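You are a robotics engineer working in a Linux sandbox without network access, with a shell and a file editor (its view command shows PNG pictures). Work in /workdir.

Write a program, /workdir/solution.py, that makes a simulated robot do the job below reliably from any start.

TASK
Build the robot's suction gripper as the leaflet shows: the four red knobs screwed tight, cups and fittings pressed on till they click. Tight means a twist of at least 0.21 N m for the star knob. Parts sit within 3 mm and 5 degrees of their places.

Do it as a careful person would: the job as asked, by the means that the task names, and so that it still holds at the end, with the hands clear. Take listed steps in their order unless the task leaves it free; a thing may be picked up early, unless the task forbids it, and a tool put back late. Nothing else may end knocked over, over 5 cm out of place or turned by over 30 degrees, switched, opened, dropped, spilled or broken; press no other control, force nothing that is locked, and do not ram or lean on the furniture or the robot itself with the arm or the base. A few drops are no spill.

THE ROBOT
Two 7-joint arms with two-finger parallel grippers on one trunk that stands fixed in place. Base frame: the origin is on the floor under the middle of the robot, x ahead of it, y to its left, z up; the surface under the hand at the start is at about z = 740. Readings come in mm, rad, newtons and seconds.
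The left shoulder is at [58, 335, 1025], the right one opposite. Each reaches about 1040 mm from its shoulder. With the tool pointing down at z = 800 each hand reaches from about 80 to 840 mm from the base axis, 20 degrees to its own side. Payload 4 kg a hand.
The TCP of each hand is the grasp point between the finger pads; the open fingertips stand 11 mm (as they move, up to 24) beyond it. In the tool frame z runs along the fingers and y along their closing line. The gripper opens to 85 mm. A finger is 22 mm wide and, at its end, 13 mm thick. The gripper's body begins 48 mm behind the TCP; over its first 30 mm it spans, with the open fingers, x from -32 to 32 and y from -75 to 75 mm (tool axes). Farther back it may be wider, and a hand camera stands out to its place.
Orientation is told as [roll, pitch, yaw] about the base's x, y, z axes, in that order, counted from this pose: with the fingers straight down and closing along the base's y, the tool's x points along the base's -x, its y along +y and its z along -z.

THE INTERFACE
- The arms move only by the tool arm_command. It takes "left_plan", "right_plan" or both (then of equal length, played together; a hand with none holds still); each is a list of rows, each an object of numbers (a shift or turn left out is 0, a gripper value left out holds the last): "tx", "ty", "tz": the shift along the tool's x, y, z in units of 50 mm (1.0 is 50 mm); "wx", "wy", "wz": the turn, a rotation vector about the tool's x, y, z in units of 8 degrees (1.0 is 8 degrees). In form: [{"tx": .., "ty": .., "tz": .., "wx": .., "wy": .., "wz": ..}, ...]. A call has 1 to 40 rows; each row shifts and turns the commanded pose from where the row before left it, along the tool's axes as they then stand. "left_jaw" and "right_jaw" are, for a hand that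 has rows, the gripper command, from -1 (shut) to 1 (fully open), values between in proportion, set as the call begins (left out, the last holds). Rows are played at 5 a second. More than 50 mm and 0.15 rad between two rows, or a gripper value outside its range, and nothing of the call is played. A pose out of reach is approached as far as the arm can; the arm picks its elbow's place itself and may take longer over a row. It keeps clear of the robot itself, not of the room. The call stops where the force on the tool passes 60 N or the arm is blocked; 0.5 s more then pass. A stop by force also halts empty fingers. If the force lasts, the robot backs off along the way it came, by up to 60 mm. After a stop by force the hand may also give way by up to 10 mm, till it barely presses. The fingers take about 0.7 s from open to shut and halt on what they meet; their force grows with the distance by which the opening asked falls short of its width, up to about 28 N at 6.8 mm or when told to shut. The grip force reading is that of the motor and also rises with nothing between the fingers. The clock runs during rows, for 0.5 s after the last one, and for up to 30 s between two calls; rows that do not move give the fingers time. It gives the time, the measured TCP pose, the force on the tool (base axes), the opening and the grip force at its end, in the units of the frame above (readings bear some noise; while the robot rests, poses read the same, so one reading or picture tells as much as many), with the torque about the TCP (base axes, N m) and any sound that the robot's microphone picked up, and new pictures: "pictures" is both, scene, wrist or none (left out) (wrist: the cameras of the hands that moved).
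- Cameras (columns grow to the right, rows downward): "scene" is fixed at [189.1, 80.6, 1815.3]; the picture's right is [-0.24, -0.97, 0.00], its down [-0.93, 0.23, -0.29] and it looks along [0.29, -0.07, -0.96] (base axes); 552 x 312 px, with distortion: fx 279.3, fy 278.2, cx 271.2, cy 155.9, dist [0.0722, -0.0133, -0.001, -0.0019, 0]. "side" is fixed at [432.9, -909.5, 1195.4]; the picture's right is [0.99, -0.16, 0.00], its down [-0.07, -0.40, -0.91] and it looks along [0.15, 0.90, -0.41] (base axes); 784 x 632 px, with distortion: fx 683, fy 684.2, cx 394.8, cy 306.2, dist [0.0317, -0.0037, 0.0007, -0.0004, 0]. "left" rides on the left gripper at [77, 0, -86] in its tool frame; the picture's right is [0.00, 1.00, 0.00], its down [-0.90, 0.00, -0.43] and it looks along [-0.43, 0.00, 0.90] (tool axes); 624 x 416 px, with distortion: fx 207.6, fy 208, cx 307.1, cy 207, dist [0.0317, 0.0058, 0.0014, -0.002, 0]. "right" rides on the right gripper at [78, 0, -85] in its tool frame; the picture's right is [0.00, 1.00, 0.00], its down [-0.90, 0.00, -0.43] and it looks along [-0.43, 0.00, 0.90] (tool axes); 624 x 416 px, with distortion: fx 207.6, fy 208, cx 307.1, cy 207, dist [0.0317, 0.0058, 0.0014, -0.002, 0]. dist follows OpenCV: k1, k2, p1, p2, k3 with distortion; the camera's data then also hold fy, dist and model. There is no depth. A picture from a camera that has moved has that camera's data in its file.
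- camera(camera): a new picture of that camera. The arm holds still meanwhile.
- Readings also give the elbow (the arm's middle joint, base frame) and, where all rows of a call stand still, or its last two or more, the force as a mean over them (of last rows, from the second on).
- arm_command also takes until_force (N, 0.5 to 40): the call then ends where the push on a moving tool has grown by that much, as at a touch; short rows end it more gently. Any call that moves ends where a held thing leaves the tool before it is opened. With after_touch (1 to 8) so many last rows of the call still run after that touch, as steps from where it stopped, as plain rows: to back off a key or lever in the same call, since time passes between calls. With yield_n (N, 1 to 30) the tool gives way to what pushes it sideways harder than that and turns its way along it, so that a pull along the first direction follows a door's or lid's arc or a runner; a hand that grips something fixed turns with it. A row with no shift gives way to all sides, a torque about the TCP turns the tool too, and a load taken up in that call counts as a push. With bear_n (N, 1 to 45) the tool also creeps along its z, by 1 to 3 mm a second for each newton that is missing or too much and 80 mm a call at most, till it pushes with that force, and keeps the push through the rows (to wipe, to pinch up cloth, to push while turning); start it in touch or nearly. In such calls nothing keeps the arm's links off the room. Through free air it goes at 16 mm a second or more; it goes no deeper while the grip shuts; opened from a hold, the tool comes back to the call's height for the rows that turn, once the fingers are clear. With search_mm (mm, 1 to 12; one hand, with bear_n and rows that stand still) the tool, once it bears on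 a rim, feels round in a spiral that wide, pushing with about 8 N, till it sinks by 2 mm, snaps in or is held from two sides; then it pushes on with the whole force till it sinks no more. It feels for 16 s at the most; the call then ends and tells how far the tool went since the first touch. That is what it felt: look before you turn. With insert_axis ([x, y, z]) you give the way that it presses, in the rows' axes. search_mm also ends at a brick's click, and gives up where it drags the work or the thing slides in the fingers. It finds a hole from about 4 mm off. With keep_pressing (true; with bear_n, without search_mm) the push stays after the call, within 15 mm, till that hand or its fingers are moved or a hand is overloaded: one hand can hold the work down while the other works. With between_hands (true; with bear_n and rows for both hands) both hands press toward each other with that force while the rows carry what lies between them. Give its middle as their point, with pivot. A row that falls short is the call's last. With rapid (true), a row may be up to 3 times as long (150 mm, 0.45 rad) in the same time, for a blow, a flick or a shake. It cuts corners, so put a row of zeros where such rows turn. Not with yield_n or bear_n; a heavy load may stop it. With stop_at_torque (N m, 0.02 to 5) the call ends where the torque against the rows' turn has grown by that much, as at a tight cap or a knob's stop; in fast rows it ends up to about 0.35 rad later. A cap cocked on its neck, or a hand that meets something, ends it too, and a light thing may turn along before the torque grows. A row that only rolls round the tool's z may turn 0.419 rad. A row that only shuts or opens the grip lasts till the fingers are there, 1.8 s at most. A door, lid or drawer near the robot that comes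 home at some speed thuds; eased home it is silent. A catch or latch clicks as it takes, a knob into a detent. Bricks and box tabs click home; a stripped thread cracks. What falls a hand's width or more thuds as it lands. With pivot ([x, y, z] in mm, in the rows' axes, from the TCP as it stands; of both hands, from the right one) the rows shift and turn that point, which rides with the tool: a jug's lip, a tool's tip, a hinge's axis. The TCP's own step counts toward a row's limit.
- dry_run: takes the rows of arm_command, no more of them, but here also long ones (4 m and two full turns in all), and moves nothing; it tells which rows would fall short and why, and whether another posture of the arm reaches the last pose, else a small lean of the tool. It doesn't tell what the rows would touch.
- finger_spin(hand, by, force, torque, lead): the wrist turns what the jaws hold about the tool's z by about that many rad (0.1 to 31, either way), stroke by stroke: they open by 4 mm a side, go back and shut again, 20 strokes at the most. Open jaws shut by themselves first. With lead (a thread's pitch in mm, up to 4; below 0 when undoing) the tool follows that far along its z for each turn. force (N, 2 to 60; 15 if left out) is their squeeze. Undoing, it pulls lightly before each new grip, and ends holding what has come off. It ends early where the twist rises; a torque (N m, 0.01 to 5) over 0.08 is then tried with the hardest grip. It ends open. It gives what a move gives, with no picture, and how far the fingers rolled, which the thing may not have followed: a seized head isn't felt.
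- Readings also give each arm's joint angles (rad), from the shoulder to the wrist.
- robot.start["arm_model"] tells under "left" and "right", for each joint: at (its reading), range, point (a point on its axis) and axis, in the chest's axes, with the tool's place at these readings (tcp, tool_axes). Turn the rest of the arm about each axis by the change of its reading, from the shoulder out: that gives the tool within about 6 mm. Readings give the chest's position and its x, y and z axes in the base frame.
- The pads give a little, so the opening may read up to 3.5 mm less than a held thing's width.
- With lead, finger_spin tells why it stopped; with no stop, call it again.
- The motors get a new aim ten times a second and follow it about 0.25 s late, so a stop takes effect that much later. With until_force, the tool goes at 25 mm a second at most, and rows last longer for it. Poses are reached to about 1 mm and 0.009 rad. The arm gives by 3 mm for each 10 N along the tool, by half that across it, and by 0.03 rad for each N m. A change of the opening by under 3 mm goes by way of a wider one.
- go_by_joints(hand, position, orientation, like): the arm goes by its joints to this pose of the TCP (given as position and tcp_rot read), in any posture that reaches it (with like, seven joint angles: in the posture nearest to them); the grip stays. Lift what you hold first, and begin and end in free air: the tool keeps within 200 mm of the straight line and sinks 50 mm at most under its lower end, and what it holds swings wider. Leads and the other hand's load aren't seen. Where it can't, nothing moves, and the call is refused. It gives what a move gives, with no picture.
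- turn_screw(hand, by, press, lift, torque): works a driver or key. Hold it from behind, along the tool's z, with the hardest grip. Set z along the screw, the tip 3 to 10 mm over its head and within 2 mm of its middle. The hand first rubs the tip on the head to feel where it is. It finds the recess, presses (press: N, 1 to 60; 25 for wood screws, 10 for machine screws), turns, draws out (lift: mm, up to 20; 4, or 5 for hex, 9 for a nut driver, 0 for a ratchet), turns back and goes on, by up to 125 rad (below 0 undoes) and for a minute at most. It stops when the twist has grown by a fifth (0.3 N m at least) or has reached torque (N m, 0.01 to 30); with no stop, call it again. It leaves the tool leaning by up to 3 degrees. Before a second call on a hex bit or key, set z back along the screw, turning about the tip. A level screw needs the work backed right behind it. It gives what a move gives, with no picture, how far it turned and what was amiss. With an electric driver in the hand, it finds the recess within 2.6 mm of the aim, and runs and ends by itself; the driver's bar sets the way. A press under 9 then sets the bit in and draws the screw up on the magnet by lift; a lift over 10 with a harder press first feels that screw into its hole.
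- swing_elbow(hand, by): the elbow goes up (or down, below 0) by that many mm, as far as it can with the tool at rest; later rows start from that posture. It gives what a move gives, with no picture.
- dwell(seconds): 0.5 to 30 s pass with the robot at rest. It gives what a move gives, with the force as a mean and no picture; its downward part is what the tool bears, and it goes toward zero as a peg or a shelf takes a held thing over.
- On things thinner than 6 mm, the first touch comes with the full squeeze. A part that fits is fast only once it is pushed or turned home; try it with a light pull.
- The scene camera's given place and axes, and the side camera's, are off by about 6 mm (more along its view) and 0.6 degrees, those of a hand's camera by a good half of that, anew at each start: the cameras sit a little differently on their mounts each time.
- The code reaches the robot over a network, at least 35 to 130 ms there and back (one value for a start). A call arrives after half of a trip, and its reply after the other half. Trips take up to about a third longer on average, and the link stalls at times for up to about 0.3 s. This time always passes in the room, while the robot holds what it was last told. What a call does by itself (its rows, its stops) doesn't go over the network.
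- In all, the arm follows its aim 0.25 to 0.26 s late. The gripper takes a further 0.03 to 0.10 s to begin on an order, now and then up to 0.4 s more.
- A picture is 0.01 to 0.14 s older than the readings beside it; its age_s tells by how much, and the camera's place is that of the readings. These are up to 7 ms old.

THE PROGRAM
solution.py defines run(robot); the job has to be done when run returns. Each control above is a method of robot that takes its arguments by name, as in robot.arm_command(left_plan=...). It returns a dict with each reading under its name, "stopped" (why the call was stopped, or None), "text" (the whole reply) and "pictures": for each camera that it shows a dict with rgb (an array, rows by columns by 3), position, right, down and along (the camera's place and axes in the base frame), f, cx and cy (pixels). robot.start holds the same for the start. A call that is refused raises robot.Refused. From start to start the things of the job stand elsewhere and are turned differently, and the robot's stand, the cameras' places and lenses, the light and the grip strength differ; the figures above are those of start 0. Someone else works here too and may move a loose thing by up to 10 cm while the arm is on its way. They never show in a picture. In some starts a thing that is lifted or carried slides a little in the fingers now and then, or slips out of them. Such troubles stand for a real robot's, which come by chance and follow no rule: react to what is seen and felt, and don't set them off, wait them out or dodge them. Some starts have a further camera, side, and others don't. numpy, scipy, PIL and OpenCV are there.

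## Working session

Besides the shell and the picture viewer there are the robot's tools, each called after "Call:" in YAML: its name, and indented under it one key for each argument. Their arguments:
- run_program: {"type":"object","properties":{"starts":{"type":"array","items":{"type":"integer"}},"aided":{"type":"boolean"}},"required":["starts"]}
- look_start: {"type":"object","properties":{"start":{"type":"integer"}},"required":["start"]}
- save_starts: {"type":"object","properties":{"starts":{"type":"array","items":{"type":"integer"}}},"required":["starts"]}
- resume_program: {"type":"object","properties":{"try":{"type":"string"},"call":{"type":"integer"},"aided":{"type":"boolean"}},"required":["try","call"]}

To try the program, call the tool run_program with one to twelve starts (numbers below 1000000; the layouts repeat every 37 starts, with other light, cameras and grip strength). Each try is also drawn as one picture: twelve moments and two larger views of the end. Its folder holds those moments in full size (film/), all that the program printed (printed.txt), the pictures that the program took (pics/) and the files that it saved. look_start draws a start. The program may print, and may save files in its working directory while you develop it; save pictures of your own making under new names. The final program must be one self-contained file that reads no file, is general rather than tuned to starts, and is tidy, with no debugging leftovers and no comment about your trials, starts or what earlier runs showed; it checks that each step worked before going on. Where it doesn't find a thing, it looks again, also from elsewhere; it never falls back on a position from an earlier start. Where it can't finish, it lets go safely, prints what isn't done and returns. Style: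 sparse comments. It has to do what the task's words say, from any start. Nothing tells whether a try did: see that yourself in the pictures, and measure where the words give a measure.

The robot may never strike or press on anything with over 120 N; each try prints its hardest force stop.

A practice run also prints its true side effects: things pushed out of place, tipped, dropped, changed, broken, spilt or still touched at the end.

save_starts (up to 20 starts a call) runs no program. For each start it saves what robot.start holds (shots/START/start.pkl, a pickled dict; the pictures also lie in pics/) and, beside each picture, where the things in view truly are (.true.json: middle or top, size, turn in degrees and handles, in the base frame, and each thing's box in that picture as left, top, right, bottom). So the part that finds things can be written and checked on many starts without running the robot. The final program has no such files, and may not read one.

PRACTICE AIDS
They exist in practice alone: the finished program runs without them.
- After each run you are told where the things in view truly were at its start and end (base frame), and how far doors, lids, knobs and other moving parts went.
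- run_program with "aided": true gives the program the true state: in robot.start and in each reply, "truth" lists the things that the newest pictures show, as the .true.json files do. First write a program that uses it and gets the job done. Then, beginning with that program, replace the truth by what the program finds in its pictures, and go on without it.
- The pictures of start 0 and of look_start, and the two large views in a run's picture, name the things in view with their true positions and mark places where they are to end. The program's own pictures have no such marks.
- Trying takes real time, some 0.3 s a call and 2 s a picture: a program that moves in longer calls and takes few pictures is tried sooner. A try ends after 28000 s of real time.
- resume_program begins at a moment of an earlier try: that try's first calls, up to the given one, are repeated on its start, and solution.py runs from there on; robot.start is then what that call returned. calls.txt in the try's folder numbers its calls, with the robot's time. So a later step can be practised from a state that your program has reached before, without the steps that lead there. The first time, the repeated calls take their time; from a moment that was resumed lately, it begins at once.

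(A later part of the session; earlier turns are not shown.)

```bash
cd /workdir; cat src/c_cam.py src/e_arm.py src/dev.py
```

```text
# ---------------------------------------------------------------- pictures

class View:
    """A picture with its camera. A hand's camera is placed from the tool's pose and its mount."""

    def __init__(self, picture, arm=None):
        self.rgb = np.ascontiguousarray(picture["rgb"])
        self.focal = np.array([picture["f"], picture.get("fy", picture["f"])])
        self.centre = np.array([picture["cx"], picture["cy"]])
        self.dist = np.array(picture.get("dist", np.zeros(5)), float)
        axes = np.array([picture[k] for k in ("right", "down", "along")], float).T
        self.given = frame(picture["position"], turn(turn_vector(axes)))
        self.arm = arm
        if arm:
            self.tool, self.opening = arm.pose, arm.opening

    @property
    def pose(self):
        return self.tool @ self.arm.mount if self.arm else self.given

    def project(self, points, pose=None):
        local = apply(inverse(self.pose if pose is None else pose), points)
        depth = np.maximum(local[..., 2], 1.0)
        x, y = local[..., 0] / depth, local[..., 1] / depth
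        k1, k2, p1, p2, k3 = self.dist
        r2 = np.minimum(x * x + y * y, 4.0)
        gain = 1 + r2 * (k1 + r2 * (k2 + r2 * k3))
        u = x * gain + 2 * p1 * x * y + p2 * (r2 + 2 * x * x)
        v = y * gain + 2 * p2 * x * y + p1 * (r2 + 2 * y * y)
        return np.clip(np.stack([u, v], -1) * self.focal + self.centre, -9e3, 9e3)

    def shows(self, point):
        local = apply(inverse(self.pose), point)
        pixel = self.project(point)
        return length(local[:2]) < 1.9 * local[2] and (pixel > 0).all() and (pixel < self.rgb.shape[1::-1]).all()

    def onto(self, pixel, z):
        """The point at height z that a pixel shows."""
        normal = (np.asarray(pixel, float) - self.centre) / self.focal
        ray = cv2.undistortPoints(normal.reshape(1, 1, 2), np.eye(3), self.dist).ravel()
        pose = self.pose
        ray = pose[:3, :3] @ np.append(ray, 1)
        return pose[:3, 3] + ray * (z - pose[2, 3]) / min(ray[2], -0.05)

    def sample(self, image, points):
        pixels = self.project(points).astype(np.float32)
        return cv2.remap(image, pixels[..., 0], pixels[..., 1], cv2.INTER_LINEAR)

    def table_and_dark(self):
        image = cv2.GaussianBlur(self.rgb, (0, 0), 1).astype(np.float32) + 2
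        value = image.mean(2)
        bright = value > cv2.threshold(value.astype(np.uint8), 0, 1, cv2.THRESH_OTSU)[0]
        tint = image / value[..., None]
        value /= np.median(value[bright])
        table = (length(tint - np.median(tint[bright], 0)) < 0.07) & (value > 0.6)
        return table.astype(np.float32), (~table & (value > 0.22) & (value < 0.8)).astype(np.float32)


def spot_plate(views):
    """The rough pose of the hub: a dark square with table all round it."""
    xs, ys = np.arange(0, 1100, 5.0), np.arange(-1000, 1000, 5.0)
    grid = np.stack(np.broadcast_arrays(xs[:, None], ys, TABLE + PLATE_TOP), -1)
    light = sum(view.sample(np.subtract(*view.table_and_dark()), grid) for view in views)
    x, y = np.mgrid[-180:181:5, -180:181:5]

    def mean_over(mask):
        return cv2.filter2D(light, -1, mask / mask.sum())

    found = []
    for yaw in np.radians(np.arange(-45, 45, 3)):
        a, b = x * np.cos(yaw) + y * np.sin(yaw), y * np.cos(yaw) - x * np.sin(yaw)
        out = np.maximum(abs(a), abs(b))
        sides = [mean_over((out > 98) & (out < 128) & (side == out)) for side in (a, -a, b, -b)]
        score = (np.mean(sides, 0) + np.min(sides, 0)) / 2 - mean_over(out < 92)
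        i, j = np.unravel_index(score.argmax(), score.shape)
        found.append((score[i, j], xs[i], ys[j], yaw))
    score, x, y, yaw = max(found)
    return frame((x, y, TABLE), turn_z(yaw)) if score > 1.5 else None


def plate_outline(eye):
    """Points on the plate's outline as seen from eye, and their outward normals (hub frame)."""
    points, normals = [], []
    for side in range(4):
        normal = heading(side * np.pi / 2)
        if abs(eye @ normal - PLATE_HALF - 5) < 12:
            continue
        z = PLATE_UNDER if eye @ normal > PLATE_HALF else PLATE_TOP
        for along in np.linspace(-80, 80, 41):
            points.append(normal * PLATE_HALF + np.cross(UP, normal) * along + UP * z)
            normals.append(normal)
    return np.array(points), np.array(normals)


def find_edges(view, pose, points, normals, reach):
    """Where the picture steps from plate to table near these points, with the step's direction."""
    pixels = view.project(points, pose)
    along = view.project(points + np.cross(normals, UP), pose) - pixels
    along /= length(along)[:, None] + 1e-9
    across = along[:, ::-1] * [1, -1]
    across *= np.sign(((view.project(points + normals, pose) - pixels) * across).sum(1))[:, None]
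    steps = np.arange(-reach - 3, reach + 3.01, 0.25)
    grey = view.rgb.mean(2)
    spots = pixels[:, None] + steps[:, None] * across[:, None]
    profile = np.mean([map_coordinates(grey, (spots + k * along[:, None]).T[::-1], order=1, cval=np.nan).T
                       for k in (-1, 0, 1)], 0)
    slope = np.nan_to_num(profile[:, 6:] - profile[:, :-6])
    rows = np.arange(len(slope))
    peak = slope[:, 9:-9].argmax(1) + 9
    near = np.arange(-6, 7)
    weight = slope[rows[:, None], peak[:, None] + near]
    weight = np.maximum(weight - slope[rows, peak][:, None] / 2, 0) + 1e-9
    offset = steps[peak + 3] + weight @ near / weight.sum(1) / 4
    inner, outer = profile[rows, peak - 6], profile[rows, peak + 12]
    good = np.isfinite(profile).all(1) & (inner > 0.2 * outer) & (inner < 0.8 * outer) & (outer > 50)
    return points[good], (pixels + offset[:, None] * across)[good], across[good]


def calibrate(hub, views):
    """Fits the hub's pose and the hand cameras' mounts to the plate's edges in all the views."""
    arms = sorted({view.arm for view in views}, key=lambda arm: arm.name)

    def unpack(x):
        mounts = {arm: arm.given_mount @ frame(d[:3], turn(d[3:] / 100))
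                  for arm, d in zip(arms, x[3:].reshape(-1, 6))}
        return hub @ frame((x[0], x[1], 0), turn_z(x[2] / 100)), mounts

    def misses(x, edges):
        place, mounts = unpack(x)
        return np.concatenate(
            [((view.project(points, inverse(place) @ view.tool @ mounts[view.arm]) - pixels) * across).sum(1)
             for view, (points, pixels, across) in zip(views, edges)]
            + [x[3:] * np.tile([0.14] * 3 + [0.8] * 3, len(arms))])

    x = np.zeros(3 + 6 * len(arms))
    for reach in (20, 12, 6, 3, 2, 2):
        place, mounts = unpack(x)
        poses = [inverse(place) @ view.tool @ mounts[view.arm] for view in views]
        edges = [find_edges(view, pose, *plate_outline(pose[:3, 3]), reach) for view, pose in zip(views, poses)]
        fit = least_squares(misses, x, loss="soft_l1", f_scale=0.2, args=(edges,))
        x = fit.x
    if (abs(fit.fun) < 0.5).sum() < 35 * len(views):
        return None
    place, mounts = unpack(x)
    for arm in arms:
        arm.mount = mounts[arm]
    return place


def face_filter_side(hub, views):
    """Turns the hub's frame so that its x points to the large brass pin."""
    def brass(pose):
        top = apply(pose, [[(60 + x, y, PLATE_TOP + 9) for x in (-3, 0, 3) for y in (-3, 0, 3)]])
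        colours = np.array([view.sample(view.rgb, top).mean((0, 1)) for view in views]) + 10
        return np.mean(np.log(colours[:, 0] / colours[:, 2]))

    return max((hub @ frame(axes=turn_z(k * np.pi / 2)) for k in range(4)), key=brass)


# ---------------------------------------------------------------- arms

class Link:
    """Calls to the robot; keeps the last readings and the sounds heard."""

    def __init__(self, robot):
        self.robot, self.state, self.sounds = robot, robot.start, []

    def call(self, control, **arguments):
        try:
            reply = getattr(self.robot, control)(**arguments)
        except self.robot.Refused as refusal:
            raise Trouble(f"{control} was refused: {refusal}")
        if "left_position" in reply:
            self.state = reply
        self.sounds += [line for line in reply["text"].splitlines() if line.startswith("heard")]
        return reply

    def heard(self, *words):
        return any(word in line for line in self.sounds for word in words)


class Arm:
    REACH = 726.0

    def __init__(self, link, name):
        self.link, self.name = link, name
        self.side = 1 if name == "left" else -1
        model = link.state["arm_model"][name]
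        chest = frame(link.state["chest position"], np.array(link.state["chest axes"]).T)
        self.shoulder = apply(chest, model["point"][1])
        self.wrist_length = length(np.subtract(model["point"][5], model["tcp"]))
        self.aim = self.pose
        self.given_mount = self.mount = inverse(self.pose) @ View(link.state["pictures"][name]).given
        self.parked, self.lens = False, None

    def read(self, what):
        return np.array(self.link.state[f"{self.name}_{what}"], float)

    @property
    def pose(self):
        return frame(self.read("position"), Rotation.from_euler("xyz", self.read("tcp_rot")).as_matrix() @ TOOL_DOWN)

    @property
    def opening(self):
        return float(self.read("grip_width"))

    def spare_reach(self, poses):
        wrist = poses[..., :3, 3] - poses[..., :3, 2] * self.wrist_length
        distance = length(wrist - self.shoulder)
        return np.minimum(self.REACH - distance, distance - 272)

    def easy_yaw(self, position):
        """The yaw at which the last joint is in the middle of its range."""
        return bearing(position - self.shoulder) + self.side * 3.0

    def twist(self, poses):
        return wrap(yaw_of(poses) - self.easy_yaw(poses[..., :3, 3]))

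    def within_reach(self, pose):
        """The pose, drawn towards the shoulder until it can be reached."""
        inward = -heading(bearing(pose[:3, 3] - self.shoulder))
        for _ in range(80):
            if self.spare_reach(pose) > 0:
                break
            pose = shifted(pose, inward * 10)
        return pose

    def path(self, goals, step=40, swing=0.13, first=None):
        """Poses from the present aim through the goals; the yaw goes the way round that the wrist allows."""
        poses = [self.aim if first is None else first]
        joint = -self.side * self.read("joint angles")[6] if first is None else 0
        twist = joint + wrap(self.twist(poses[0]) - joint)
        for goal in goals:
            start = poses[-1]
            (yaw0, lean0), (yaw1, lean1) = yaw_and_lean(start[:3, :3]), yaw_and_lean(goal[:3, :3])
            way = goal[:3, 3] - start[:3, 3]
            drift = wrap(self.easy_yaw(goal[:3, 3]) - self.easy_yaw(start[:3, 3]))
            spin = wrap(yaw1 - yaw0)
            if abs(spin) > 0.3 or length(way) > 150:
                spin = self.twist(goal) - twist + drift
            twist += spin - drift
            count = int(max(length(way) / step, (abs(spin) + length(lean1 - lean0)) / swing) + 0.999) or 1
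            poses += [frame(start[:3, 3] + way * f, tool_axes(yaw0 + spin * f, lean0 + (lean1 - lean0) * f))
                      for f in np.arange(1, count + 1) / count]
            if goal is not goals[-1] and 15 < step < 50:
                poses.append(poses[-1])
        return poses

    @staticmethod
    def rows(poses):
        steps = [inverse(a) @ b for a, b in zip(poses, poses[1:])]
        return [dict(zip(("tx", "ty", "tz", "wx", "wy", "wz"),
                         map(float, (*s[:3, 3] / 50, *np.degrees(turn_vector(s[:3, :3])) / 8)))) for s in steps]

    def can_follow(self, goals):
        for coarse in (1, 2, 4, 8):
            rows = self.rows(self.path(goals, 120 * coarse, 0.35 * coarse))
            if len(rows) <= 40:
                break
        try:
            return "every row is in reach" in self.link.call("dry_run", **{f"{self.name}_plan": rows})["text"]
        except Trouble:
            return False

    def play(self, rows, opening=None, **options):
        self.parked = False
        if opening is not None:
            options[f"{self.name}_jaw"] = float(np.clip(opening / 42.5 - 1, -1, 1))
        return self.link.call("arm_command", **{f"{self.name}_plan": rows}, **options)

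    def move(self, *goals, step=40, opening=None, **options):
        """Goes through the goals; tells whether it got to the last one."""
        poses = self.path(goals, step)
        for first in range(0, len(poses) - 1, 40):
            stretch = poses[first:first + 41]
            reply = self.play(self.rows(stretch), opening, **options)
            if reply["stopped"] and "as was asked" in reply["stopped"]:
                origin, way = stretch[-2][:3, 3], stretch[-1][:3, 3] - stretch[-2][:3, 3]
                way /= length(way) + 1e-9
                self.aim = frame(origin + way * (way @ (self.pose[:3, 3] - origin)), stretch[-1][:3, :3])
                return False
            if reply["stopped"] or length(self.pose[:3, 3] - stretch[-1][:3, 3]) > 25 or "as far as" in reply["text"]:
                self.aim = self.pose
                return False
            self.aim = stretch[-1]
        return True

    def set_jaws(self, opening):
        self.play([{}], opening)
        return self.opening

    def look(self):
        reply = self.play([{}, {}], pictures="wrist")
        return View(reply["pictures"][self.name], self)

    def rest_pose(self):
        spot = np.array([self.shoulder[0] + 260, self.side * 560, TABLE + 320])
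        return frame(spot, tool_axes(self.easy_yaw(spot) - self.side))

    def shift(self, way, force=6, step=10):
        """Moves straight until the tool meets something; tells whether it went all the way."""
        return self.move(shifted(self.aim, way), step=step, until_force=force)

    def bear(self, rows, **options):
        reply = self.play(rows, **options)
        self.aim = self.pose
        return reply


# ---- development wrapper
import pickle, time
np.set_printoptions(suppress=True, precision=2, linewidth=200)
_look, _n = Arm.look, [0]
def _save(self, *a, **k):
    v = _look(self, *a, **k)
    pickle.dump(dict(pic=self.link.state['pictures'][self.name], tool=v.tool, opening=v.opening, arm=self.name, mount=self.mount,
                     given=self.given_mount, truth=self.link.state.get('truth')), open(f'v{_n[0]:03d}.pkl', 'wb'))
    _n[0] += 1
    return v
Arm.look = _save
_call = Link.call
_log = open('log.txt', 'w')
def _logged(self, control, **a):
    r = _call(self, control, **a)
    h = a.get('hand') or ('left' if 'left_plan' in a else 'right')
    opts = {k: (round(v, 2) if isinstance(v, float) else v) for k, v in a.items() if not k.endswith('plan')}
    if 'left_position' in r:
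        _log.write(f"{r['time']} {control[:6]} {h[0]} n{len(a.get(h + '_plan', []))} {opts} p{r[h + '_position']} r{r[h + '_tcp_rot']} F{r[h + '_contact_force']} Tz{r[h + '_torque'][2]} w{r[h + '_grip_width']} j{np.round(r[h + '_joint angles'], 1).tolist()} v{_n[0]}\n")
    for l in r['text'].split('\n'):
        if not l.startswith(('left_', 'right_', 'time', 'chest')) and 'joints allow' not in l and l.strip(): _log.write('    | ' + l[:260] + '\n')
    _log.flush()
    return r
Link.call = _logged

_job = [None]
def debug(*a):
    t = _job[0].link.state['time'] if _job[0] else 0
    line = '%.0f ' % t + ' '.join(str(x) for x in a)
    _log.write('#### ' + line + '\n'); _log.flush()
_print = print
def print(*a):
    _print(*a); debug('PRINT', *a)
_init = Job.__init__
def _init2(self, robot):
    _init(self, robot); _job[0] = self
Job.__init__ = _init2
_pick = Job.pick
def _pick2(self, plan):
    debug('pick', plan.part.kind, plan.arm.name, 'cost %.1f' % plan.cost, 'lean %.0f' % np.degrees(lean_of(plan.part.pose @ plan.hold)), plan.way_out)
    _pick(self, plan)
Job.pick = _pick2
_chk = Job.check_hold
def _chk2(self):
    h = self.held.hold
    r = _chk(self)
    T = [t for t in (self.link.state.get('truth') or []) if self.held.part.kind in t['name']]
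    if T:
        p = self.held.part; top = SKINS[p.kind][:, 2].max()
        m = apply(self.held.arm.pose @ inverse(h), UP * top / 2)
        t = min(T, key=lambda t: length(np.array(t['centre']) - m))
        debug('truth-in-hand (tool axes)', (np.array(t['centre']) - m) @ self.held.arm.pose[:3, :3])
    return r
Job.check_hold = _chk2
_run = run
def run(robot):
    t0 = time.time()
    try:
        _run(robot)
    except Exception:
        import traceback; print(traceback.format_exc()[-1500:])
    j = _job[0]
    if j.world: pickle.dump(j.world.hub, open('hub.pkl', 'wb')); pickle.dump({a.name: a.mount for a in j.arms}, open('mounts.pkl', 'wb'))
    print('real %.0f sim %.0f cpu %.0f' % (time.time() - t0, j.link.state['time'], time.process_time()))
```

```bash
cd /workdir; cat src/d_see.py
```

```text
# ---------------------------------------------------------------- recognising parts

NEUTRALS = ("grey", "pale", "white", "dark", "steel")
WARM = ("brass", "yellow", "orange")


def alike(colour):
    return NEUTRALS if colour in NEUTRALS else WARM if colour in WARM else (colour,)


def ramp(value, middle, half):
    return np.clip((value - middle) / (2 * half) + 0.5, 0, 1)


def colour_maps(rgb, tint):
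    """How much each pixel looks like each colour of the parts, judged against the table's own colour."""
    image = cv2.GaussianBlur(rgb.astype(np.float32), (0, 0), 0.6) + 4
    warm = np.log(image[..., 0] / image[..., 1]) - tint[0]
    cool = np.log(image[..., 2] / image[..., 1]) - tint[1]
    strength, hue = np.hypot(warm, cool), np.degrees(np.arctan2(-cool, warm))
    value = image.mean(2)
    table = ((strength < 0.055) & (value > 35)).astype(np.float32)
    level = np.median(value[table > 0]) if table.any() else 150.0
    value /= (cv2.GaussianBlur(value * table, (0, 0), 14) + level * 0.03) / (cv2.GaussianBlur(table, (0, 0), 14) + 0.03)

    def vivid(middle, spread, least):
        return ramp(strength, least, 0.12) * ramp(spread - abs((hue - middle + 180) % 360 - 180), 0, 4) * ramp(value, 0.16, 0.05)

    plain = 1 - ramp(strength, 0.28, 0.06)
    neutral = ramp(cool - warm, 0.085, 0.04) * plain
    return {"red": vivid(-3, 20, 0.29), "orange": vivid(37, 19, 0.36), "yellow": vivid(82, 14, 0.45),
            "brass": vivid(68, 22, 0.2), "green": vivid(168, 25, 0.29), "blue": vivid(-125, 22, 0.34),
            "grey": neutral * ramp(value, 0.25, 0.06), "pale": neutral * ramp(value, 0.72, 0.08),
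            "white": plain * np.maximum(ramp(cool - warm, 0.055, 0.03) * ramp(value, 0.62, 0.1), ramp(value, 1.2, 0.08)),
            "dark": (1 - ramp(value, 0.62, 0.12)) * np.maximum(neutral, 1 - ramp(value, 0.3, 0.08)),
            "table": (1 - ramp(strength, 0.06, 0.02)) * ramp(value, 0.35, 0.1)}


def table_tint(views, hub):
    spots = apply(hub, [[(x, y, 0) for x in range(-180, 150, 8) for y in range(-500, 500, 8)]])
    colours = np.vstack([view.sample(view.rgb, spots)[0] for view in views]) + 4.0
    tints = np.log(colours[:, ::2] / colours[:, 1:2])[colours.mean(1) > 70]
    blueness = tints[:, 1] - tints[:, 0]
    return np.median(tints[abs(blueness - np.percentile(blueness, 25)) < 0.04], 0)


def fill_hull(image, pixels, value=1):
    hull = cv2.convexHull(np.round(pixels * 16).astype(np.int32))
    cv2.fillConvexPoly(image, hull, value, shift=4)


def grow(mask, pixels):
    return cv2.dilate(mask, cv2.getStructuringElement(cv2.MORPH_ELLIPSE, (2 * pixels + 1,) * 2))


def silhouette(view, bodies):
    mask = np.zeros(view.rgb.shape[:2], np.uint8)
    for solid, place in bodies:
        fill_outline(view, mask, apply(place, solid.corners))
    return mask


def fill_outline(view, mask, points):
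    if len(points) <= 8:
        points = np.vstack([np.linspace(a, b, 24) for a, b in itertools.combinations(points, 2)])
    local = apply(inverse(view.pose), points)
    points = points[length(local[:, :2]) < 2.6 * local[:, 2]]
    if len(points) > 2:
        fill_hull(mask, view.project(points))


def hand_silhouette(view):
    mask = np.zeros(view.rgb.shape[:2], np.uint8)
    star = np.vstack([np.eye(3), -np.eye(3)])
    for piece, mirror in itertools.product(hand_pieces(view.opening)[:5], (1, -1)):
        points = (piece[:, None, :3] + piece[:, None, 3:] * star * 1.2).reshape(-1, 3) * [1, mirror, 1]
        fill_outline(view, mask, apply(view.tool, points))
    return grow(mask, 3)


class Window:
    """The patch of a picture round a part, in which poses of that part are scored."""

    def __init__(self, view, kind, pose, unknown, margin=14):
        self.view, self.kind, self.camera = view, kind, view.pose
        self.colours = sorted({solid.colour for solid in SHAPES[kind]} - {"steel"})
        self.corners = np.vstack([solid.corners for solid in SHAPES[kind]])
        self.cuts = np.cumsum([len(solid.corners) for solid in SHAPES[kind]])[:-1]
        pixels = view.project(apply(pose, self.corners))
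        self.grain = length(apply(pose, MIDDLES[kind]) - self.camera[:3, 3]) / view.focal[0]
        self.origin = np.clip(pixels.min(0) - margin / self.grain - 3, -60, 900)
        size = np.clip(pixels.max(0) + margin / self.grain + 3 - self.origin, 8, 500)
        self.zoom = min(5.0, 190 / np.sqrt(size.prod()))
        warp = np.column_stack([np.eye(2) / self.zoom, self.origin])
        size = tuple(int(n) for n in size * self.zoom)

        def cut(image):
            return cv2.warpAffine(image.astype(np.float32), warp, size, flags=cv2.INTER_LINEAR | cv2.WARP_INVERSE_MAP)

        self.known = np.array([cut(unknown(colour) == 0) for colour in self.colours])
        self.likeness = np.array([cut(view.maps[colour]) for colour in self.colours]) * self.known
        self.gain = 2 * self.likeness - self.known

    def paint(self, pose):
        labels = np.zeros(self.known.shape[1:], np.uint8)
        pixels = (self.view.project(apply(pose, self.corners), self.camera) - self.origin) * self.zoom
        eye = apply(inverse(pose), self.camera[:3, 3])[2]
        pieces = sorted(zip(SHAPES[self.kind], np.split(pixels, self.cuts)), key=lambda p: -abs(p[0].pose[2, 3] - eye))
        for solid, points in pieces:
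            fill_hull(labels, points, 99 if solid.colour == "steel" else self.colours.index(solid.colour) + 1)
        return labels

    def score(self, pose):
        labels = self.paint(pose)
        return sum(gain[labels == k + 1].sum() for k, gain in enumerate(self.gain)) / self.zoom ** 2

    def judge(self, pose):
        """How well the pose fits (0 to 1), what share of the part is in sight, and on how many pixels."""
        labels = self.paint(pose)
        painted = (labels > 0).astype(np.uint8)
        band = grow(painted, int(max(5 / self.grain, 3) * self.zoom)) > grow(painted, int(self.zoom))
        hits = sum(like[labels == k + 1].sum() for k, like in enumerate(self.likeness))
        seen = sum(known[labels == k + 1].sum() for k, known in enumerate(self.known))
        main = self.colours.index("grey" if self.kind == "boom" else KEY_COLOUR[self.kind])
        whole = ((labels > 0) & (labels < 99)).sum()
        return hits / (seen + self.likeness[main][band].sum() + 1), seen / (whole + 1), seen / self.zoom ** 2


def slid(before, after, part):
    """Whether a part that stood at its pose in the first picture has moved in the fingers by the second."""
    inside = cv2.erode(silhouette(before, part.bodies()), np.ones((3, 5), np.uint8)) > before.hand
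    rows, columns = np.nonzero(inside)
    if len(rows) < 100:
        return False
    first, second = (cv2.GaussianBlur(np.log(view.rgb + 12.0), (0, 0), 0.8) for view in (before, after))
    first = first[rows, columns]
    y, x = (rows - rows.mean()) / 30, (columns - columns.mean()) / 30
    shading = np.stack([y ** i * x ** j for i in range(4) for j in range(3 - i // 2)], 1)

    def misfit(shift):
        moved = np.stack([map_coordinates(second[..., k], (rows + shift, columns), order=1, mode="nearest") for k in range(3)], 1)
        terms = np.hstack([moved, shading])
        return np.sqrt(np.mean((terms @ np.linalg.lstsq(terms, first, rcond=None)[0] - first) ** 2))

    shifts = np.arange(-12, 12.1, 0.5)
    misfits = np.array([misfit(shift) for shift in shifts])
    debug("slid", part.kind, len(rows), shifts[misfits.argmin()], np.round(misfits[[24, misfits.argmin(), 20, 28, 12, 36]] * 100, 1))
    return abs(shifts[misfits.argmin()]) > 1.2 and misfit(0) > 1.15 * misfits.min() or misfit(0) > 0.85 * np.median(misfits)


def nudged(kind, pose, motion):
    """The pose after a shift and a turn about the part's middle (six numbers, base axes)."""
    middle, spin = apply(pose, MIDDLES[kind]), turn(motion[3:])
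    return frame(middle + motion[:3] + spin @ (pose[:3, 3] - middle), spin @ pose[:3, :3])


def table_motions(kind, pose):
    arm = {"boom": 35, "ejector": 20}.get(kind, 10)
    turns = int(kind not in ROUND or abs(pose[2, 2]) < 0.97)
    return np.array([[1, 0, 0, 0, 0, 0], [0, 1, 0, 0, 0, 0]] + [[0, 0, 0, 0, 0, 1 / arm]] * turns)


def refine(windows, pose, motions, step=4.0, finest=0.1):
    kind = windows[0].kind

    def cost(x):
        return -sum(window.score(nudged(kind, pose, x @ motions)) for window in windows)

    x = np.zeros(len(motions))
    for size in (step, step / 3):
        simplex = np.vstack([x, x + np.eye(len(x)) * size])
        fit = minimize(cost, x, method="Nelder-Mead",
                       options=dict(initial_simplex=simplex, xatol=finest, fatol=1e9, maxfev=60 * len(x)))
        x = fit.x
    return -fit.fun, nudged(kind, pose, x @ motions)


def best_rest(windows, spot, spills, level=TABLE):
    """The best fitting resting pose of a part whose key colour is seen near a spot."""
    kind = windows[0].kind
    found = []
    for spill in spills:
        lying = Rotation.from_euler("xy", spill, degrees=True).as_matrix()
        plain = kind in ROUND and abs(lying[2, 2]) > 0.97
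        span = np.pi / 3 if kind == "knob" and abs(lying[2, 2]) > 0.97 else 2 * np.pi
        yaws = [0] if plain else np.arange(0, span, np.pi / 12 if kind in ("boom", "knob") else np.pi / 8)
        poses = [resting(kind, turn_z(yaw) @ lying, *spot[:2], level) for yaw in yaws]
        order = np.argsort([-sum(window.score(pose) for window in windows) for pose in poses])
        starts = [poses[order[0]]] + [poses[(order[0] + len(poses) // 2) % len(poses)]] * (len(poses) > 4)
        found += [refine(windows, pose, table_motions(kind, pose), finest=0.3) for pose in starts]
    return max(found, key=lambda item: item[0])


class World:
    """What is known of the table: the hub, the leaflet and the parts."""

    def __init__(self, hub):
        self.hub, self.parts, self.tints = hub, [], {}
        self.leaflet, self.last_seen = None, {}

    def local(self, point):
        return apply(inverse(self.hub), point)

    def leaflet_bodies(self):
        if self.leaflet is None:
            return []
        leaning = self.leaflet @ frame(axes=turn([0, 0.5, 0]))
        return [(LEAFLET_BOARD, leaning), (LEAFLET_STAND, leaning), (LEAFLET_FOOT, self.leaflet)]

    def bodies(self, *without):
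        return ([(solid, self.hub) for solid in HUB_TOP + HUB_FOOT] + self.leaflet_bodies()
                + [body for part in self.parts if part not in without for body in part.bodies()])

    def loose(self, kind=None):
        return [part for part in self.parts if not part.mounted and kind in (None, part.kind)]

    def on_table(self, point, margin=0.0):
        x, y, _ = self.local(point).T
        free = (x > TABLE_NEAR + margin) & (x < TABLE_FAR - margin) & (abs(y) < TABLE_SIDE - margin)
        if self.leaflet is not None:
            x, y, _ = apply(inverse(self.leaflet), point).T
            free &= (x < -margin) | (abs(y) > LEAFLET_HALF + margin)
        return free

    def prepare(self, view):
        view.maps = colour_maps(view.rgb, self.tints[view.arm])
        view.hand = hand_silhouette(view)
        top = np.zeros_like(view.hand)
        fill_outline(view, top, apply(self.hub, [(x, y, 0) for x in (TABLE_NEAR + 4, TABLE_FAR)
                                                 for y in (4 - TABLE_SIDE, TABLE_SIDE - 4)]))
        view.off_table = grow(1 - top, 2)
        return view

    def find_leaflet(self, views):
        xs, ys = np.arange(60, 520, 5.0), np.arange(-560, 561, 5.0)
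        grid = apply(self.hub, np.stack(np.broadcast_arrays(xs[:, None], ys, 0.0), -1))
        seen = sum(view.sample(1.0 - view.hand, grid) for view in views)
        table = sum(view.sample(view.maps["table"] * (1.0 - view.hand), grid) for view in views)
        light = (2 * table - seen) / (seen + 0.2)
        x, y = np.mgrid[-120:121:5, -260:261:5]
        found = []
        for yaw in np.radians(np.arange(-30, 31, 1.5)):
            a, b = x * np.cos(yaw) + y * np.sin(yaw), abs(y * np.cos(yaw) - x * np.sin(yaw))
            inside = (a > 0) & (a < 30) & (b < LEAFLET_HALF)
            around = (a > -30) & (a < 30) & (b < LEAFLET_HALF + 30) & ~inside
            score = cv2.filter2D(light, -1, around / around.sum() - inside / inside.sum(), borderType=cv2.BORDER_CONSTANT)
            score[xs < 140] = -9
            i, j = np.unravel_index(score.argmax(), score.shape)
            found.append((score[i, j], xs[i], ys[j], yaw))
        score, x, y, yaw = max(found)
        if score > 1.0:
            self.leaflet = self.hub @ frame((x, y, 0), turn_z(yaw))

    def masks(self, view, spot, without=None):
        """For each colour, the pixels that say nothing about a part at this spot."""
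        eye, above = view.pose[:3, 3], spot[2] > TABLE + PLATE_TOP
        front, behind = [], [(solid, self.hub) for solid in HUB_FOOT]
        (behind if above else front).extend((solid, self.hub) for solid in HUB_TOP)
        for part in self.parts:
            if part is not without and (length(part.middle - spot) < 220):
                nearer = part.mounted or length(part.middle - eye) < length(spot - eye)
                (front if nearer and not above else behind).extend(part.bodies())
        hidden = view.hand | grow(silhouette(view, front), 2)
        backdrop = view.off_table | silhouette(view, self.leaflet_bodies())

        def unknown(colour):
            mask = grow(silhouette(view, [body for body in behind if body[0].colour in alike(colour)]), 2)
            return hidden | mask | (backdrop if colour in NEUTRALS else 0)

        return unknown

    def window(self, view, part, margin=14):
        return Window(view, part.kind, part.pose, self.masks(view, part.middle, part), margin)

    def sightings(self, view, kind):
        """Where the picture has a patch of this kind's key colour that nothing known explains, and on what level."""
        colour = KEY_COLOUR[kind]
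        known = [body for part in self.parts for body in part.bodies()] + self.leaflet_bodies()
        known += [(solid, self.hub) for solid in HUB_TOP + HUB_FOOT if solid.colour in alike(colour)]
        taken = view.hand | grow(silhouette(view, known), 2) | (view.off_table if colour in NEUTRALS else 0)
        patches = ((view.maps[colour] > 0.5) & (taken == 0)).astype(np.uint8)
        _, _, stats, centres = cv2.connectedComponentsWithStats(cv2.morphologyEx(patches, cv2.MORPH_CLOSE, np.ones((3, 3))))
        for pixels, centre in sorted(zip(stats[1:, 4], map(tuple, centres[1:])), reverse=True)[:12]:
            on_plate = abs(self.local(view.onto(centre, TABLE + PLATE_TOP))[:2]).max() < PLATE_HALF - 4
            level = TABLE + PLATE_TOP * on_plate
            spot = view.onto(centre, level + MIDDLES[kind][2] * (1.7 if kind == "sensor" else 1.2))
            area = pixels * (length(spot - view.pose[:3, 3]) / view.focal[0]) ** 2
            if pixels >= 10 and area > (500 if kind == "boom" else 70) and self.on_table(spot):
                yield spot, level

    def missing(self):
        return [kind for kind, count in COUNTS.items() if sum(part.kind == kind for part in self.parts) < count]

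    def weigh(self, view, part):
        """Fits the part to a picture and keeps the best pose so far; returns the evidence that it is there."""
        if not view.shows(part.middle):
            return 0.0
        window = self.window(view, part)
        before, share, pixels = window.judge(part.pose)
        if pixels < 20 or share < 0.15:
            return 0.0
        _, pose = refine([window], part.pose, table_motions(part.kind, part.pose), step=2.5, finest=0.2)
        match, share, _ = window.judge(pose)
        sureness = match ** 2 * min(share, 0.9) ** 2 / window.grain
        if match > 0.55 and (sureness > part.sureness or (before < 0.7 * match and sureness > 0.2)):
            part.pose, part.sureness = pose, sureness
        return (match - 0.45) * share ** 2 / window.grain

    def discover(self, views, spills=False):
        """Adds missing parts that the pictures agree on."""
        for kind in sorted(self.missing(), key=list(KEY_COLOUR).index):
            found = []
            for view in views:
                for spot, level in self.sightings(view, kind):
                    if any(length((part.middle - spot)[:2]) < (45 if kind == "boom" else 16) for _, part in found):
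                        continue
                    guess = resting(kind, np.eye(3), *spot[:2], level)
                    window = Window(view, kind, guess, self.masks(view, spot), 62 if kind == "boom" else 30)
                    part = Part(kind, best_rest([window], spot, [(0, 0)] + SPILLS[kind] * spills, level)[1])
                    part.examined = not spills
                    if self.weigh(view, part) > 0 and part.sureness:
                        nearest = sorted(views, key=lambda v: length(v.pose[:3, 3] - spot) + 1e3 * (not v.shows(spot)))
                        found.append((sum(self.weigh(other, part) for other in nearest[:6]), part))
            for evidence, part in sorted(found, key=lambda item: -item[0]):
                others = [body for other in self.loose() for body in other.bodies()]
                if evidence > 0.01 and kind in self.missing() and distances([part.middle], others)[0] > 4:
                    self.parts.append(part)

    def revise(self, view):
        """Corrects the loose parts near the camera and forgets those that are no longer there."""
        for part in self.loose():
            if length(part.middle - view.pose[:3, 3]) < 330 and self.weigh(view, part) < -0.06:
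                self.forget(part, part.middle)

    def forget(self, part, spot):
        self.parts.remove(part)
        self.last_seen[part.kind] = spot

    def settle(self, part, views):
        """Finds from several pictures how a part lies: flat in one of its usual ways, or propped on something."""
        windows = [self.window(view, part, 40 if part.kind == "boom" else 24) for view in views]
        level = TABLE + PLATE_TOP * (part.middle[2] > TABLE + PLATE_TOP)
        score, pose = best_rest(windows, part.middle, [(0, 0)], level)
        spilt = best_rest(windows, part.middle, SPILLS[part.kind], level)
        score, pose = spilt if spilt[0] > score + 0.04 * abs(score) else (score, pose)
        propped = refine(windows, pose, np.diag([1, 1, 1, 0.05, 0.05, 0.05]))
        debug("settle", part.kind, score, spilt[0], propped[0], pose[2, :3], propped[1][2, :3], [np.round(w.judge(pose), 2) for w in windows])
        part.pose = propped[1] if propped[0] > score + 0.2 * abs(score) else pose
        part.sureness, part.examined = 0.4, True
```

```bash
cd /workdir; cat src/f_plan.py
```

```text
# ---------------------------------------------------------------- planning

Plan = namedtuple("Plan", "cost arm part hold width opening skew way_out place")
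Stroke = namedtuple("Stroke", "plan poses")

# For a grip from above: the width, the height at which the pads meet the part, and how far behind the fingertips.
GRIPS = {"boom": (22, 13, 5), "knob": (27, 15, 7), "cup": (39.5, 29, 18), "filter": (28, 21, 12),
         "ejector": (24, 21, 10), "silencer": (17, 27, 12), "sensor": (19, 32, 13)}
ALONG = {"boom": (-27, -8, 12), "ejector": (0, -14, 14)}
LYING = {"knob": 90, "cup": 76, "silencer": 91.5, "sensor": 92.5}
MOST_TWIST, MOST_LEAN, STROKE = 2.45, 1.24, 4 * np.pi / 3
YAWS = np.array([frame(axes=turn_z(k * np.pi / 12)) for k in range(24)])
RISE = UP * np.array([0, 10, 20, 32, 45, 60, 80])[:, None]


class Slot:
    """Where a part belongs: on the hub or on another slot's part. It first touches entry mm higher."""

    def __init__(self, kind, base, position, entry, yaw=0.0):
        self.kind, self.base, self.entry, self.part = kind, base, entry, None
        self.offset = frame(position, turn_z(yaw))

    @property
    def pose(self):
        base = self.base
        if isinstance(base, Slot):
            base = base.part.pose if base.part else base.pose
        return base @ self.offset

    def bodies(self):
        return [(solid, self.pose) for solid in SHAPES[self.kind]]


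def leaflet_steps(hub):
    booms = [Slot("boom", hub, heading(a) * (STUD_RADIUS + 37) + UP * PLATE_TOP, 24, a) for a in DIAGONALS]
    knobs = [Slot("knob", hub, heading(a) * STUD_RADIUS + UP * 82, 2) for a in DIAGONALS]
    cups = [Slot("cup", boom, (38, 0, 21), 10) for boom in booms]
    ejector = Slot("ejector", hub, (0, 0, PLATE_TOP), 9, -np.pi / 2)
    return booms + knobs + cups + [Slot("filter", hub, (60, 0, PLATE_TOP), 11), ejector,
                                   Slot("silencer", ejector, (18, 0, 31), 10), Slot("sensor", hub, (-60, 0, PLATE_TOP), 10)]


def make_holds(width, facings, pitches, contacts, offsets):
    """Poses of the tool in a part's frame: every facing, pitch, point of contact and place of that on the pads."""
    axes = facings[:, None, :3, :3] @ turn(np.outer(pitches, [0, 1, 0])) @ TOOL_DOWN
    on_pad = np.array([(side, 0, fingertip(width) - depth) for side, depth in offsets])
    holds = np.tile(np.eye(4), (len(facings), len(pitches), len(contacts), len(offsets), 1, 1))
    holds[..., :3, :3] = axes[:, :, None, None]
    holds[..., :3, 3] = np.array(contacts, float)[:, None] - np.einsum("fpij,oj->fpoi", axes, on_pad)[:, :, None]
    return holds.reshape(-1, 4, 4)


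def faces(kind):
    """The ways to clasp a part: width, frames whose y is the closing line, and points of contact."""
    width = GRIPS[kind][0]
    if kind == "boom":
        return [(width, YAWS[::12], [(x, 0, z) for x in (-46, -25, 0, 25, 46) for z in (5, 11)]),
                (16, frame(axes=turn([np.pi / 2, 0, 0])) @ YAWS[::12], [(x, y, 8) for x in (-40, -15, 10) for y in (-5, 5)])]
    if kind == "ejector":
        return [(width, YAWS[::12], [(x, 0, z) for x in (-22, 0, 22) for z in (7, 15, 24)]),
                (60, YAWS[6::12], [(0, y, z) for y in (-4, 4) for z in (10, 20)])]
    heights = {"knob": (13, 17), "cup": (29,), "filter": (9, 21, 37), "silencer": (9, 20, 32), "sensor": (10, 24, 39)}
    return [(width, YAWS, [(0, 0, z) for z in heights[kind]])]


def swept_hand(width, opening):
    shut = hand_balls(width)
    return np.vstack([hand_balls(opening), shut[shut[:, 2] > 10]])


def least_gap(poses, ways, balls, bodies, cap=8.0):
    """The least gap over each pose shifted by each of the ways."""
    moved = np.repeat(np.reshape(poses, (-1, 1, 4, 4)), np.shape(ways)[-2], 1)
    moved[..., :3, 3] += ways
    return gaps(moved, balls, bodies, cap).reshape(moved.shape[:2]).min(1)


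def backwards(poses, distances):
    return -poses[..., None, :3, 2] * np.array(distances)[:, None]


def lean_of(poses):
    return np.arccos(np.clip(-poses[..., 2, 2], -1, 1))


def strain(arm, poses, wanted_twist=0.0):
    """How awkward poses are for an arm; infinite where it cannot take them."""
    spare, twist = arm.spare_reach(poses), arm.twist(poses)
    cost = 0.25 * (twist - wanted_twist) ** 2 + np.clip(1 - spare / 25, 0, 1) * 2
    return np.where((spare > 0) & (abs(twist) < MOST_TWIST) & (lean_of(poses) < MOST_LEAN), cost, np.inf)


def crowding(gap):
    return np.where(gap > 2.5, np.maximum(7 - gap, 0) * 0.5, np.inf)


def direct_plans(part, slot, arms, bodies):
    """Ways to take an upright part from above straight to its slot, the best first."""
    kind = part.kind
    if not part.upright or least_gap(part.pose, RISE[1:], part_balls(kind), bodies)[0] < 2.5:
        return []
    width, height, depth = GRIPS[kind]
    balls, symmetric, alongs = swept_hand(width, width + 14), kind not in ALONG, ALONG.get(kind, [0])
    facings = YAWS[::1 if kind in ROUND else 2 if symmetric else 12]
    plans = []
    for pitch, along in itertools.product([0] if kind == "knob" else [0, -0.2, 0.2, -0.4, 0.4, -0.6, 0.6], alongs):
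        if plans and min(plan.cost for plan in plans) < 2.5 + 6 * abs(pitch):
            break
        holds = make_holds(width, facings, [pitch], [(along, 0, height)], [(0, depth)])
        places = slot.pose @ (YAWS @ holds[0] if symmetric else holds)
        costs = []
        for poses, wanted in ((part.pose @ holds, 0.0), (places, STROKE / 2 * (kind == "knob"))):
            cost = np.array([strain(arm, poses, wanted) for arm in arms])
            usable = np.isfinite(cost).any(0)
            if usable.any():
                ways = np.concatenate([backwards(poses[usable], RISE[1:, 2]), np.tile(RISE, (usable.sum(), 1, 1))], 1)
                cost[:, usable] += crowding(least_gap(poses[usable], ways[:, -7 if pitch == 0 else 0:], balls, bodies))
            costs.append(cost)
        if kind == "knob":
            costs[0] += 1.5 * (np.arange(len(holds)) % 2)
        for arm, pick, place in zip(arms, *costs):
            for i in np.argsort(pick)[:4]:
                j = place.argmin() if symmetric else i
                cost = pick[i] + place[j] + 6 * abs(pitch) + 0.6 * (along != alongs[0])
                if np.isfinite(cost):
                    plans.append(Plan(cost, arm, part, holds[i], width, width + 14, 0.0, 0 * UP, places[j] @ inverse(holds[i])))
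    return sorted(plans, key=lambda plan: plan.cost)


def disorder(kind, axes):
    """How many times a part with these axes has to be turned over before it stands upright."""
    up = axes[..., 2, :3]
    return np.where(up[..., 2] > 0.9, 0, np.where((up[..., 2] < -0.6) | ((kind == "boom") & (abs(up[..., 1]) > 0.7)), 2, 1))


def grip_pose(part, hold, skew):
    """Where the tool grips; with a skew it is turned about the vertical, and the part turns as the jaws shut."""
    tool = part.pose @ hold
    contact = apply(tool, UP * 12)
    return frame(contact, turn_z(skew)) @ shifted(tool, -contact)


def loose_plans(part, arms, bodies):
    """Ways to take a part at any tilt of the hand, so that it can be set down upright, or nearer to that."""
    kind, options = part.kind, []
    goal = max(disorder(kind, part.pose) - 1, 0)
    lying = np.radians(LYING.get(kind, 90))
    offsets = [(0, 10), (0, 4), (-7, 4), (7, 4)]
    for width, facings, contacts in faces(kind):
        holds = make_holds(width, facings, np.radians(np.arange(-180, 180, 10)), contacts, offsets)
        base = np.tile([0, 0.5, 1, 1], len(holds) // 4) + 0.01 * length(holds[:, :3, 3] - MIDDLES[kind])
        facing = np.repeat(facings[:, :3, :3], len(holds) // len(facings), 0)
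        for tilt, skew in itertools.product((0, lying, -lying), (0, 0.45, -0.45) if kind == "boom" else (0,)):
            rests = turn([0, tilt, 0]) @ facing.transpose(0, 2, 1)
            poses = frame(axes=turn_z(skew)) @ shifted(part.pose, -part.middle) @ holds
            poses[:, :3, 3] += part.middle
            rest_lean = lean_of(rests @ holds[:, :3, :3])
            cost = base + 1.5 * (lean_of(poses) ** 2 + rest_lean ** 2) + 8 * abs(skew) + 10 * abs(poses[:, 2, 1])
            cost[(disorder(kind, rests) > goal) | (rest_lean > MOST_LEAN)] = np.inf
            costs = np.array([cost + strain(arm, poses) for arm in arms])
            opening = width + 10 + 60 * abs(skew)
            balls, usable = swept_hand(width, opening), np.flatnonzero(np.isfinite(costs).any(0))
            for some in (balls[::9], balls[::2]):
                usable = usable[gaps(poses[usable], some, bodies, cap=3.0) > 2.5]
            options += [(cost[i], arm, holds[i], width, opening, skew, rests[i], balls)
                        for arm, cost in zip(arms, costs) for i in usable if np.isfinite(cost[i])]
    plans = []
    for cost, arm, hold, width, opening, skew, rest, balls in sorted(options, key=lambda option: option[0])[:300]:
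        if len(plans) >= 6 and cost > min(plan.cost for plan in plans) + 0.5 or len(plans) >= 20:
            break
        tool, place = grip_pose(part, hold, skew), resting(kind, rest, 0, 0)
        cost += crowding(least_gap(tool, backwards(tool, (0, 12, 25, 45, 70)), balls, bodies)[0])
        if np.isfinite(cost) and gaps(place @ hold, balls, [])[0] > 3:
            way = way_out(part, hold, width, skew, arm, bodies)
            if way is not None:
                plans.append(Plan(float(cost), arm, part, hold, width, opening, skew, way, place))
    return sorted(plans, key=lambda plan: plan.cost)


def loaded_hand(kind, hold, width):
    return np.vstack([hand_balls(width), part_balls(kind, inverse(hold))])


def way_out(part, hold, width, skew, arm, bodies):
    """The level shift that takes a held part to where it can be lifted."""
    balls = loaded_hand(part.kind, hold, width)
    tool = shifted(grip_pose(part, hold, skew), UP * 2.5)
    least = min(gaps(tool, balls, bodies)[0], 2.0) - 0.8
    if least_gap(tool, RISE[1:], balls, bodies)[0] > 3:
        return 0 * UP
    for far in (20, 35, 50, 70, 100):
        ways = YAWS[:, :3, 0] * far
        ends = np.array([shifted(tool, way) for way in ways])
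        room = least_gap(ends, RISE[1:], balls, bodies, 10.0) + np.minimum(arm.spare_reach(ends), 0)
        for i in np.argsort(-room)[:6]:
            if room[i] > 7 and least_gap(tool, np.linspace(0 * UP, ways[i], 12), balls, bodies)[0] > least:
                return ways[i]
    return None


def rake_strokes(part, booms, arms, hub, bodies_without):
    """Ways to draw a part from under the plate with the side of a boom that is held by one end."""
    local = apply(inverse(hub), part.middle)
    axis = abs(local[:2]).argmax()
    outward = hub[:3, axis] * np.sign(local[axis])
    need = PLATE_HALF + 30 - abs(local[axis])
    skin = apply(part.pose, SKINS[part.kind])
    options = []
    for end, pitch, facing in itertools.product((1, -1), (0, -0.25, 0.25, -0.5, 0.5, -0.75, 0.75), YAWS[::12]):
        hold = make_holds(22, facing[None], [pitch], [(44 * end, 0, 12)], [(0, 6)])[0]
        for angle, overlap, side in itertools.product(np.arange(-1.0, 1.01, 0.125), (14, 7), (1, -1)):
            push = turn_z(angle) @ outward
            ahead = np.cross(UP, push) * side
            back = ((skin - part.middle) @ push).min() - 11 - 3
            start = frame((*(part.middle + push * back - ahead * (55 - overlap))[:2], TABLE + 12), turn_z(bearing(ahead * -end))) @ hold
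            entry = next(far for far in range(20, 400, 10)
                         if abs(apply(inverse(hub), part.middle + push * back + ahead * (overlap - far))[:2]).max() > PLATE_HALF + 22)
            poses = np.array([shifted(start, -ahead * entry), start, shifted(start, push * (need / np.cos(angle) + 3))])
            for arm in arms:
                cost = strain(arm, poses).max() + 3 * angle ** 2 + 3 * abs(pitch) + (overlap < 10) + (end < 0)
                if np.isfinite(cost):
                    options.append((cost, arm, hold, poses, push))
    strokes, picks = [], {}
    for cost, arm, hold, poses, push in sorted(options, key=lambda option: option[0]):
        if (arm, id(hold)) not in picks:
            costs = [strain(arm, boom.pose @ hold)
                     + crowding(least_gap(boom.pose @ hold, RISE, swept_hand(22, 36), bodies_without(boom))[0])
                     + crowding(least_gap(boom.pose, RISE[1:], part_balls("boom"), bodies_without(boom))[0]) for boom in booms]
            picks[arm, id(hold)] = booms[np.argmin(costs)] if booms and np.isfinite(min(costs)) else None
        boom = picks[arm, id(hold)]
        if boom is None:
            continue
        bodies, balls = bodies_without(boom, part), loaded_hand("boom", hold, 22)
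        first, start, last = poses[:, :3, 3]
        ways = np.vstack([np.linspace(first, start, 9), np.linspace(start, last, 6), first + RISE,
                          last - push * 4 + (first - start) * np.linspace(0, 1, 6)[:, None]]) - start
        if (gaps(poses[1], balls, bodies, cap=4.0)[0] > 3 and least_gap(poses[1], ways, balls, bodies)[0] > 3
                and least_gap(poses[1], ways[:9], balls, part.bodies())[0] > 1.5
                and least_gap(part.pose, UP * 9 + np.linspace(0 * UP, last - start, 5), part_balls(part.kind),
                              [body for body in bodies if body[0] not in HUB_TOP])[0] > 1):
            strokes.append(Stroke(Plan(cost, arm, boom, hold, 22, 36, 0.0, 0 * UP, resting("boom", np.eye(3), 0, 0)), poses))
            if len(strokes) == 4:
                break
    return strokes


def free_places(world, slots, arms, arm, plan, slot):
    """Clear places, the nearest first, where a held part can be set down and later be taken to its slot."""
    part, kind = plan.part, plan.part.kind
    bodies = world.bodies(part) + [body for later in slots if not later.part for body in later.bodies()]
    x, y = np.mgrid[TABLE_NEAR:TABLE_FAR:25, -TABLE_SIDE:TABLE_SIDE:25].reshape(2, -1)
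    spots = apply(world.hub, np.stack([x, y, 0 * x + 12], 1))
    radius = length((SKINS[kind] - MIDDLES[kind])[:, :2]).max()
    room = distances(spots, bodies, cap=150.0) - radius
    usable = world.on_table(spots, radius + 35) & (room > 32) & (np.hypot(x, y) > 215 + radius)
    cost = length(spots - arm.pose[:3, 3]) + 0.4 * np.hypot(x, y) + 5 * np.maximum(60 - room, 0)
    balls = swept_hand(plan.width, plan.opening)
    for spot in spots[usable][np.argsort(cost[usable])]:
        places = frame((*spot[:2], 0)) @ YAWS @ resting(kind, plan.place[:3, :3], 0, 0)
        tools = places @ plan.hold
        costs = strain(arm, tools) + 0.3 * wrap(yaw_of(tools) - yaw_of(arm.pose)) ** 2
        for i in np.argsort(costs)[:3]:
            ways = np.vstack([backwards(tools[i], (0, 25, 50)), RISE[2::2]])
            if costs[i] < 3.5 and least_gap(tools[i], ways, balls, bodies, 14.0)[0] >= min(gaps(tools[i], balls, [])[0], 12) - 0.1:
                if slot is None or disorder(kind, places[i]) or any(
                        other.cost < 9 for other in direct_plans(Part(kind, places[i]), slot, arms, world.bodies(part))):
                    yield places[i]
                    break


def routes(arm, goal, balls, bodies, hub):
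    """Clear ways from the arm's aim to a goal, the lowest first: up, across and down."""
    start = arm.aim

    def gap(first, *goals):
        poses = np.array(arm.path(goals, 12, 0.1, first))
        return gaps(poses, balls, bodies).min() if arm.spare_reach(poses).min() > -12 else -np.inf

    leave, arrive = np.minimum(gaps([start, goal], balls, bodies), 3.5) - 1.5
    if gap(start, goal) > 14:
        yield [goal]
    middle = apply(inverse(hub), (start[:3, 3] + goal[:3, 3]) / 2)
    for lift, detour in itertools.product((0, 25, 50, 80, 120, 170, 230, 290), (False, True)):
        z = min(max(start[2, 3], goal[2, 3]) + lift, TABLE + 380)
        up, over = arm.within_reach(at_height(start, z)), arm.within_reach(at_height(goal, z))
        across = [over]
        if detour:
            spot = apply(hub, (middle[0] - 130, middle[1], z - TABLE))
            across.insert(0, arm.within_reach(frame(spot, tool_axes(arm.easy_yaw(spot) + (arm.twist(up) + arm.twist(over)) / 2))))
        if gap(up, *across) > 14 and gap(start, up) > leave and gap(over, goal) > arrive:
            yield [up, *across, goal]


def visibility(arm, poses, points, hub):
    """How well the hand's camera would show each point from each pose of the tool, from 0 to 1."""
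    cameras = poses @ arm.mount
    local = (points - cameras[:, None, :3, 3]) @ cameras[:, :3, :3]
    u, v = np.moveaxis(arm.lens.project(local, np.eye(4)).astype(int), -1, 0)
    clear = grow(np.pad(arm.lens.hand, 1, constant_values=1), 18) == 0
    seen = clear[np.clip(v, 0, len(clear) - 1), np.clip(u, 0, clear.shape[1] - 1)] & (local[..., 2] > 60)
    eyes, points = apply(inverse(hub), cameras[:, :3, 3])[:, None], apply(inverse(hub), points)
    for z in (PLATE_UNDER, PLATE_TOP):
        crossing = points + (eyes - points) * ((z - points[:, 2]) / (eyes[..., 2] - points[:, 2]))[..., None]
        seen &= (abs(crossing[..., :2]).max(-1) > PLATE_HALF + 2) | (points[:, 2] > z)
    return seen * np.clip(1.5 - length(local) / 380, 0.05, 1)


def viewpoints(arm, points, weights, world, random, earlier=None):
    """Poses of the tool with their worth for a look at the weighted points, from another side than an earlier eye."""
    count = 1500
    focus = points[random.choice(len(points), count, p=weights / weights.sum())]
    azimuth, zenith = random.uniform(-np.pi, np.pi, count), random.uniform(0.45, 1.15, count)
    outward = np.stack([np.cos(azimuth), np.sin(azimuth), 0 * azimuth], 1)
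    sight = outward * np.sin(zenith)[:, None] + UP * np.cos(zenith)[:, None]
    lean = np.maximum(zenith - random.uniform(0.3, 0.9, count), 0)
    poses = np.tile(np.eye(4), (count, 1, 1))
    poses[:, :3, :3] = tool_axes((azimuth + np.pi + random.uniform(-0.9, 0.9, count))[:, None], np.cross(UP, outward) * lean[:, None])
    poses[:, :3, 3] = focus + sight * random.uniform(160, 340, (count, 1)) - poses[:, :3, :3] @ arm.mount[:3, 3]
    worth = np.exp(-0.05 * strain(arm, poses) - 0.15 * lean - length(poses[:, :3, 3] - arm.aim[:3, 3]) / 4000)
    if earlier is not None:
        worth *= np.minimum(length(sight - (earlier - focus) / length(earlier - focus)[:, None]), 0.9) ** 2
    usable = np.flatnonzero(worth)[:400]
    usable = usable[gaps(poses[usable], hand_balls(85), world.bodies(), cap=25.0) > 22]
    chief = np.argsort(-weights)[:500]
    worth = worth[usable] * (visibility(arm, poses[usable], points[chief], world.hub) @ weights[chief])
    return [(worth[i], arm, poses[usable[i]]) for i in np.argsort(-worth)[:5] if worth[i] > 0]
```

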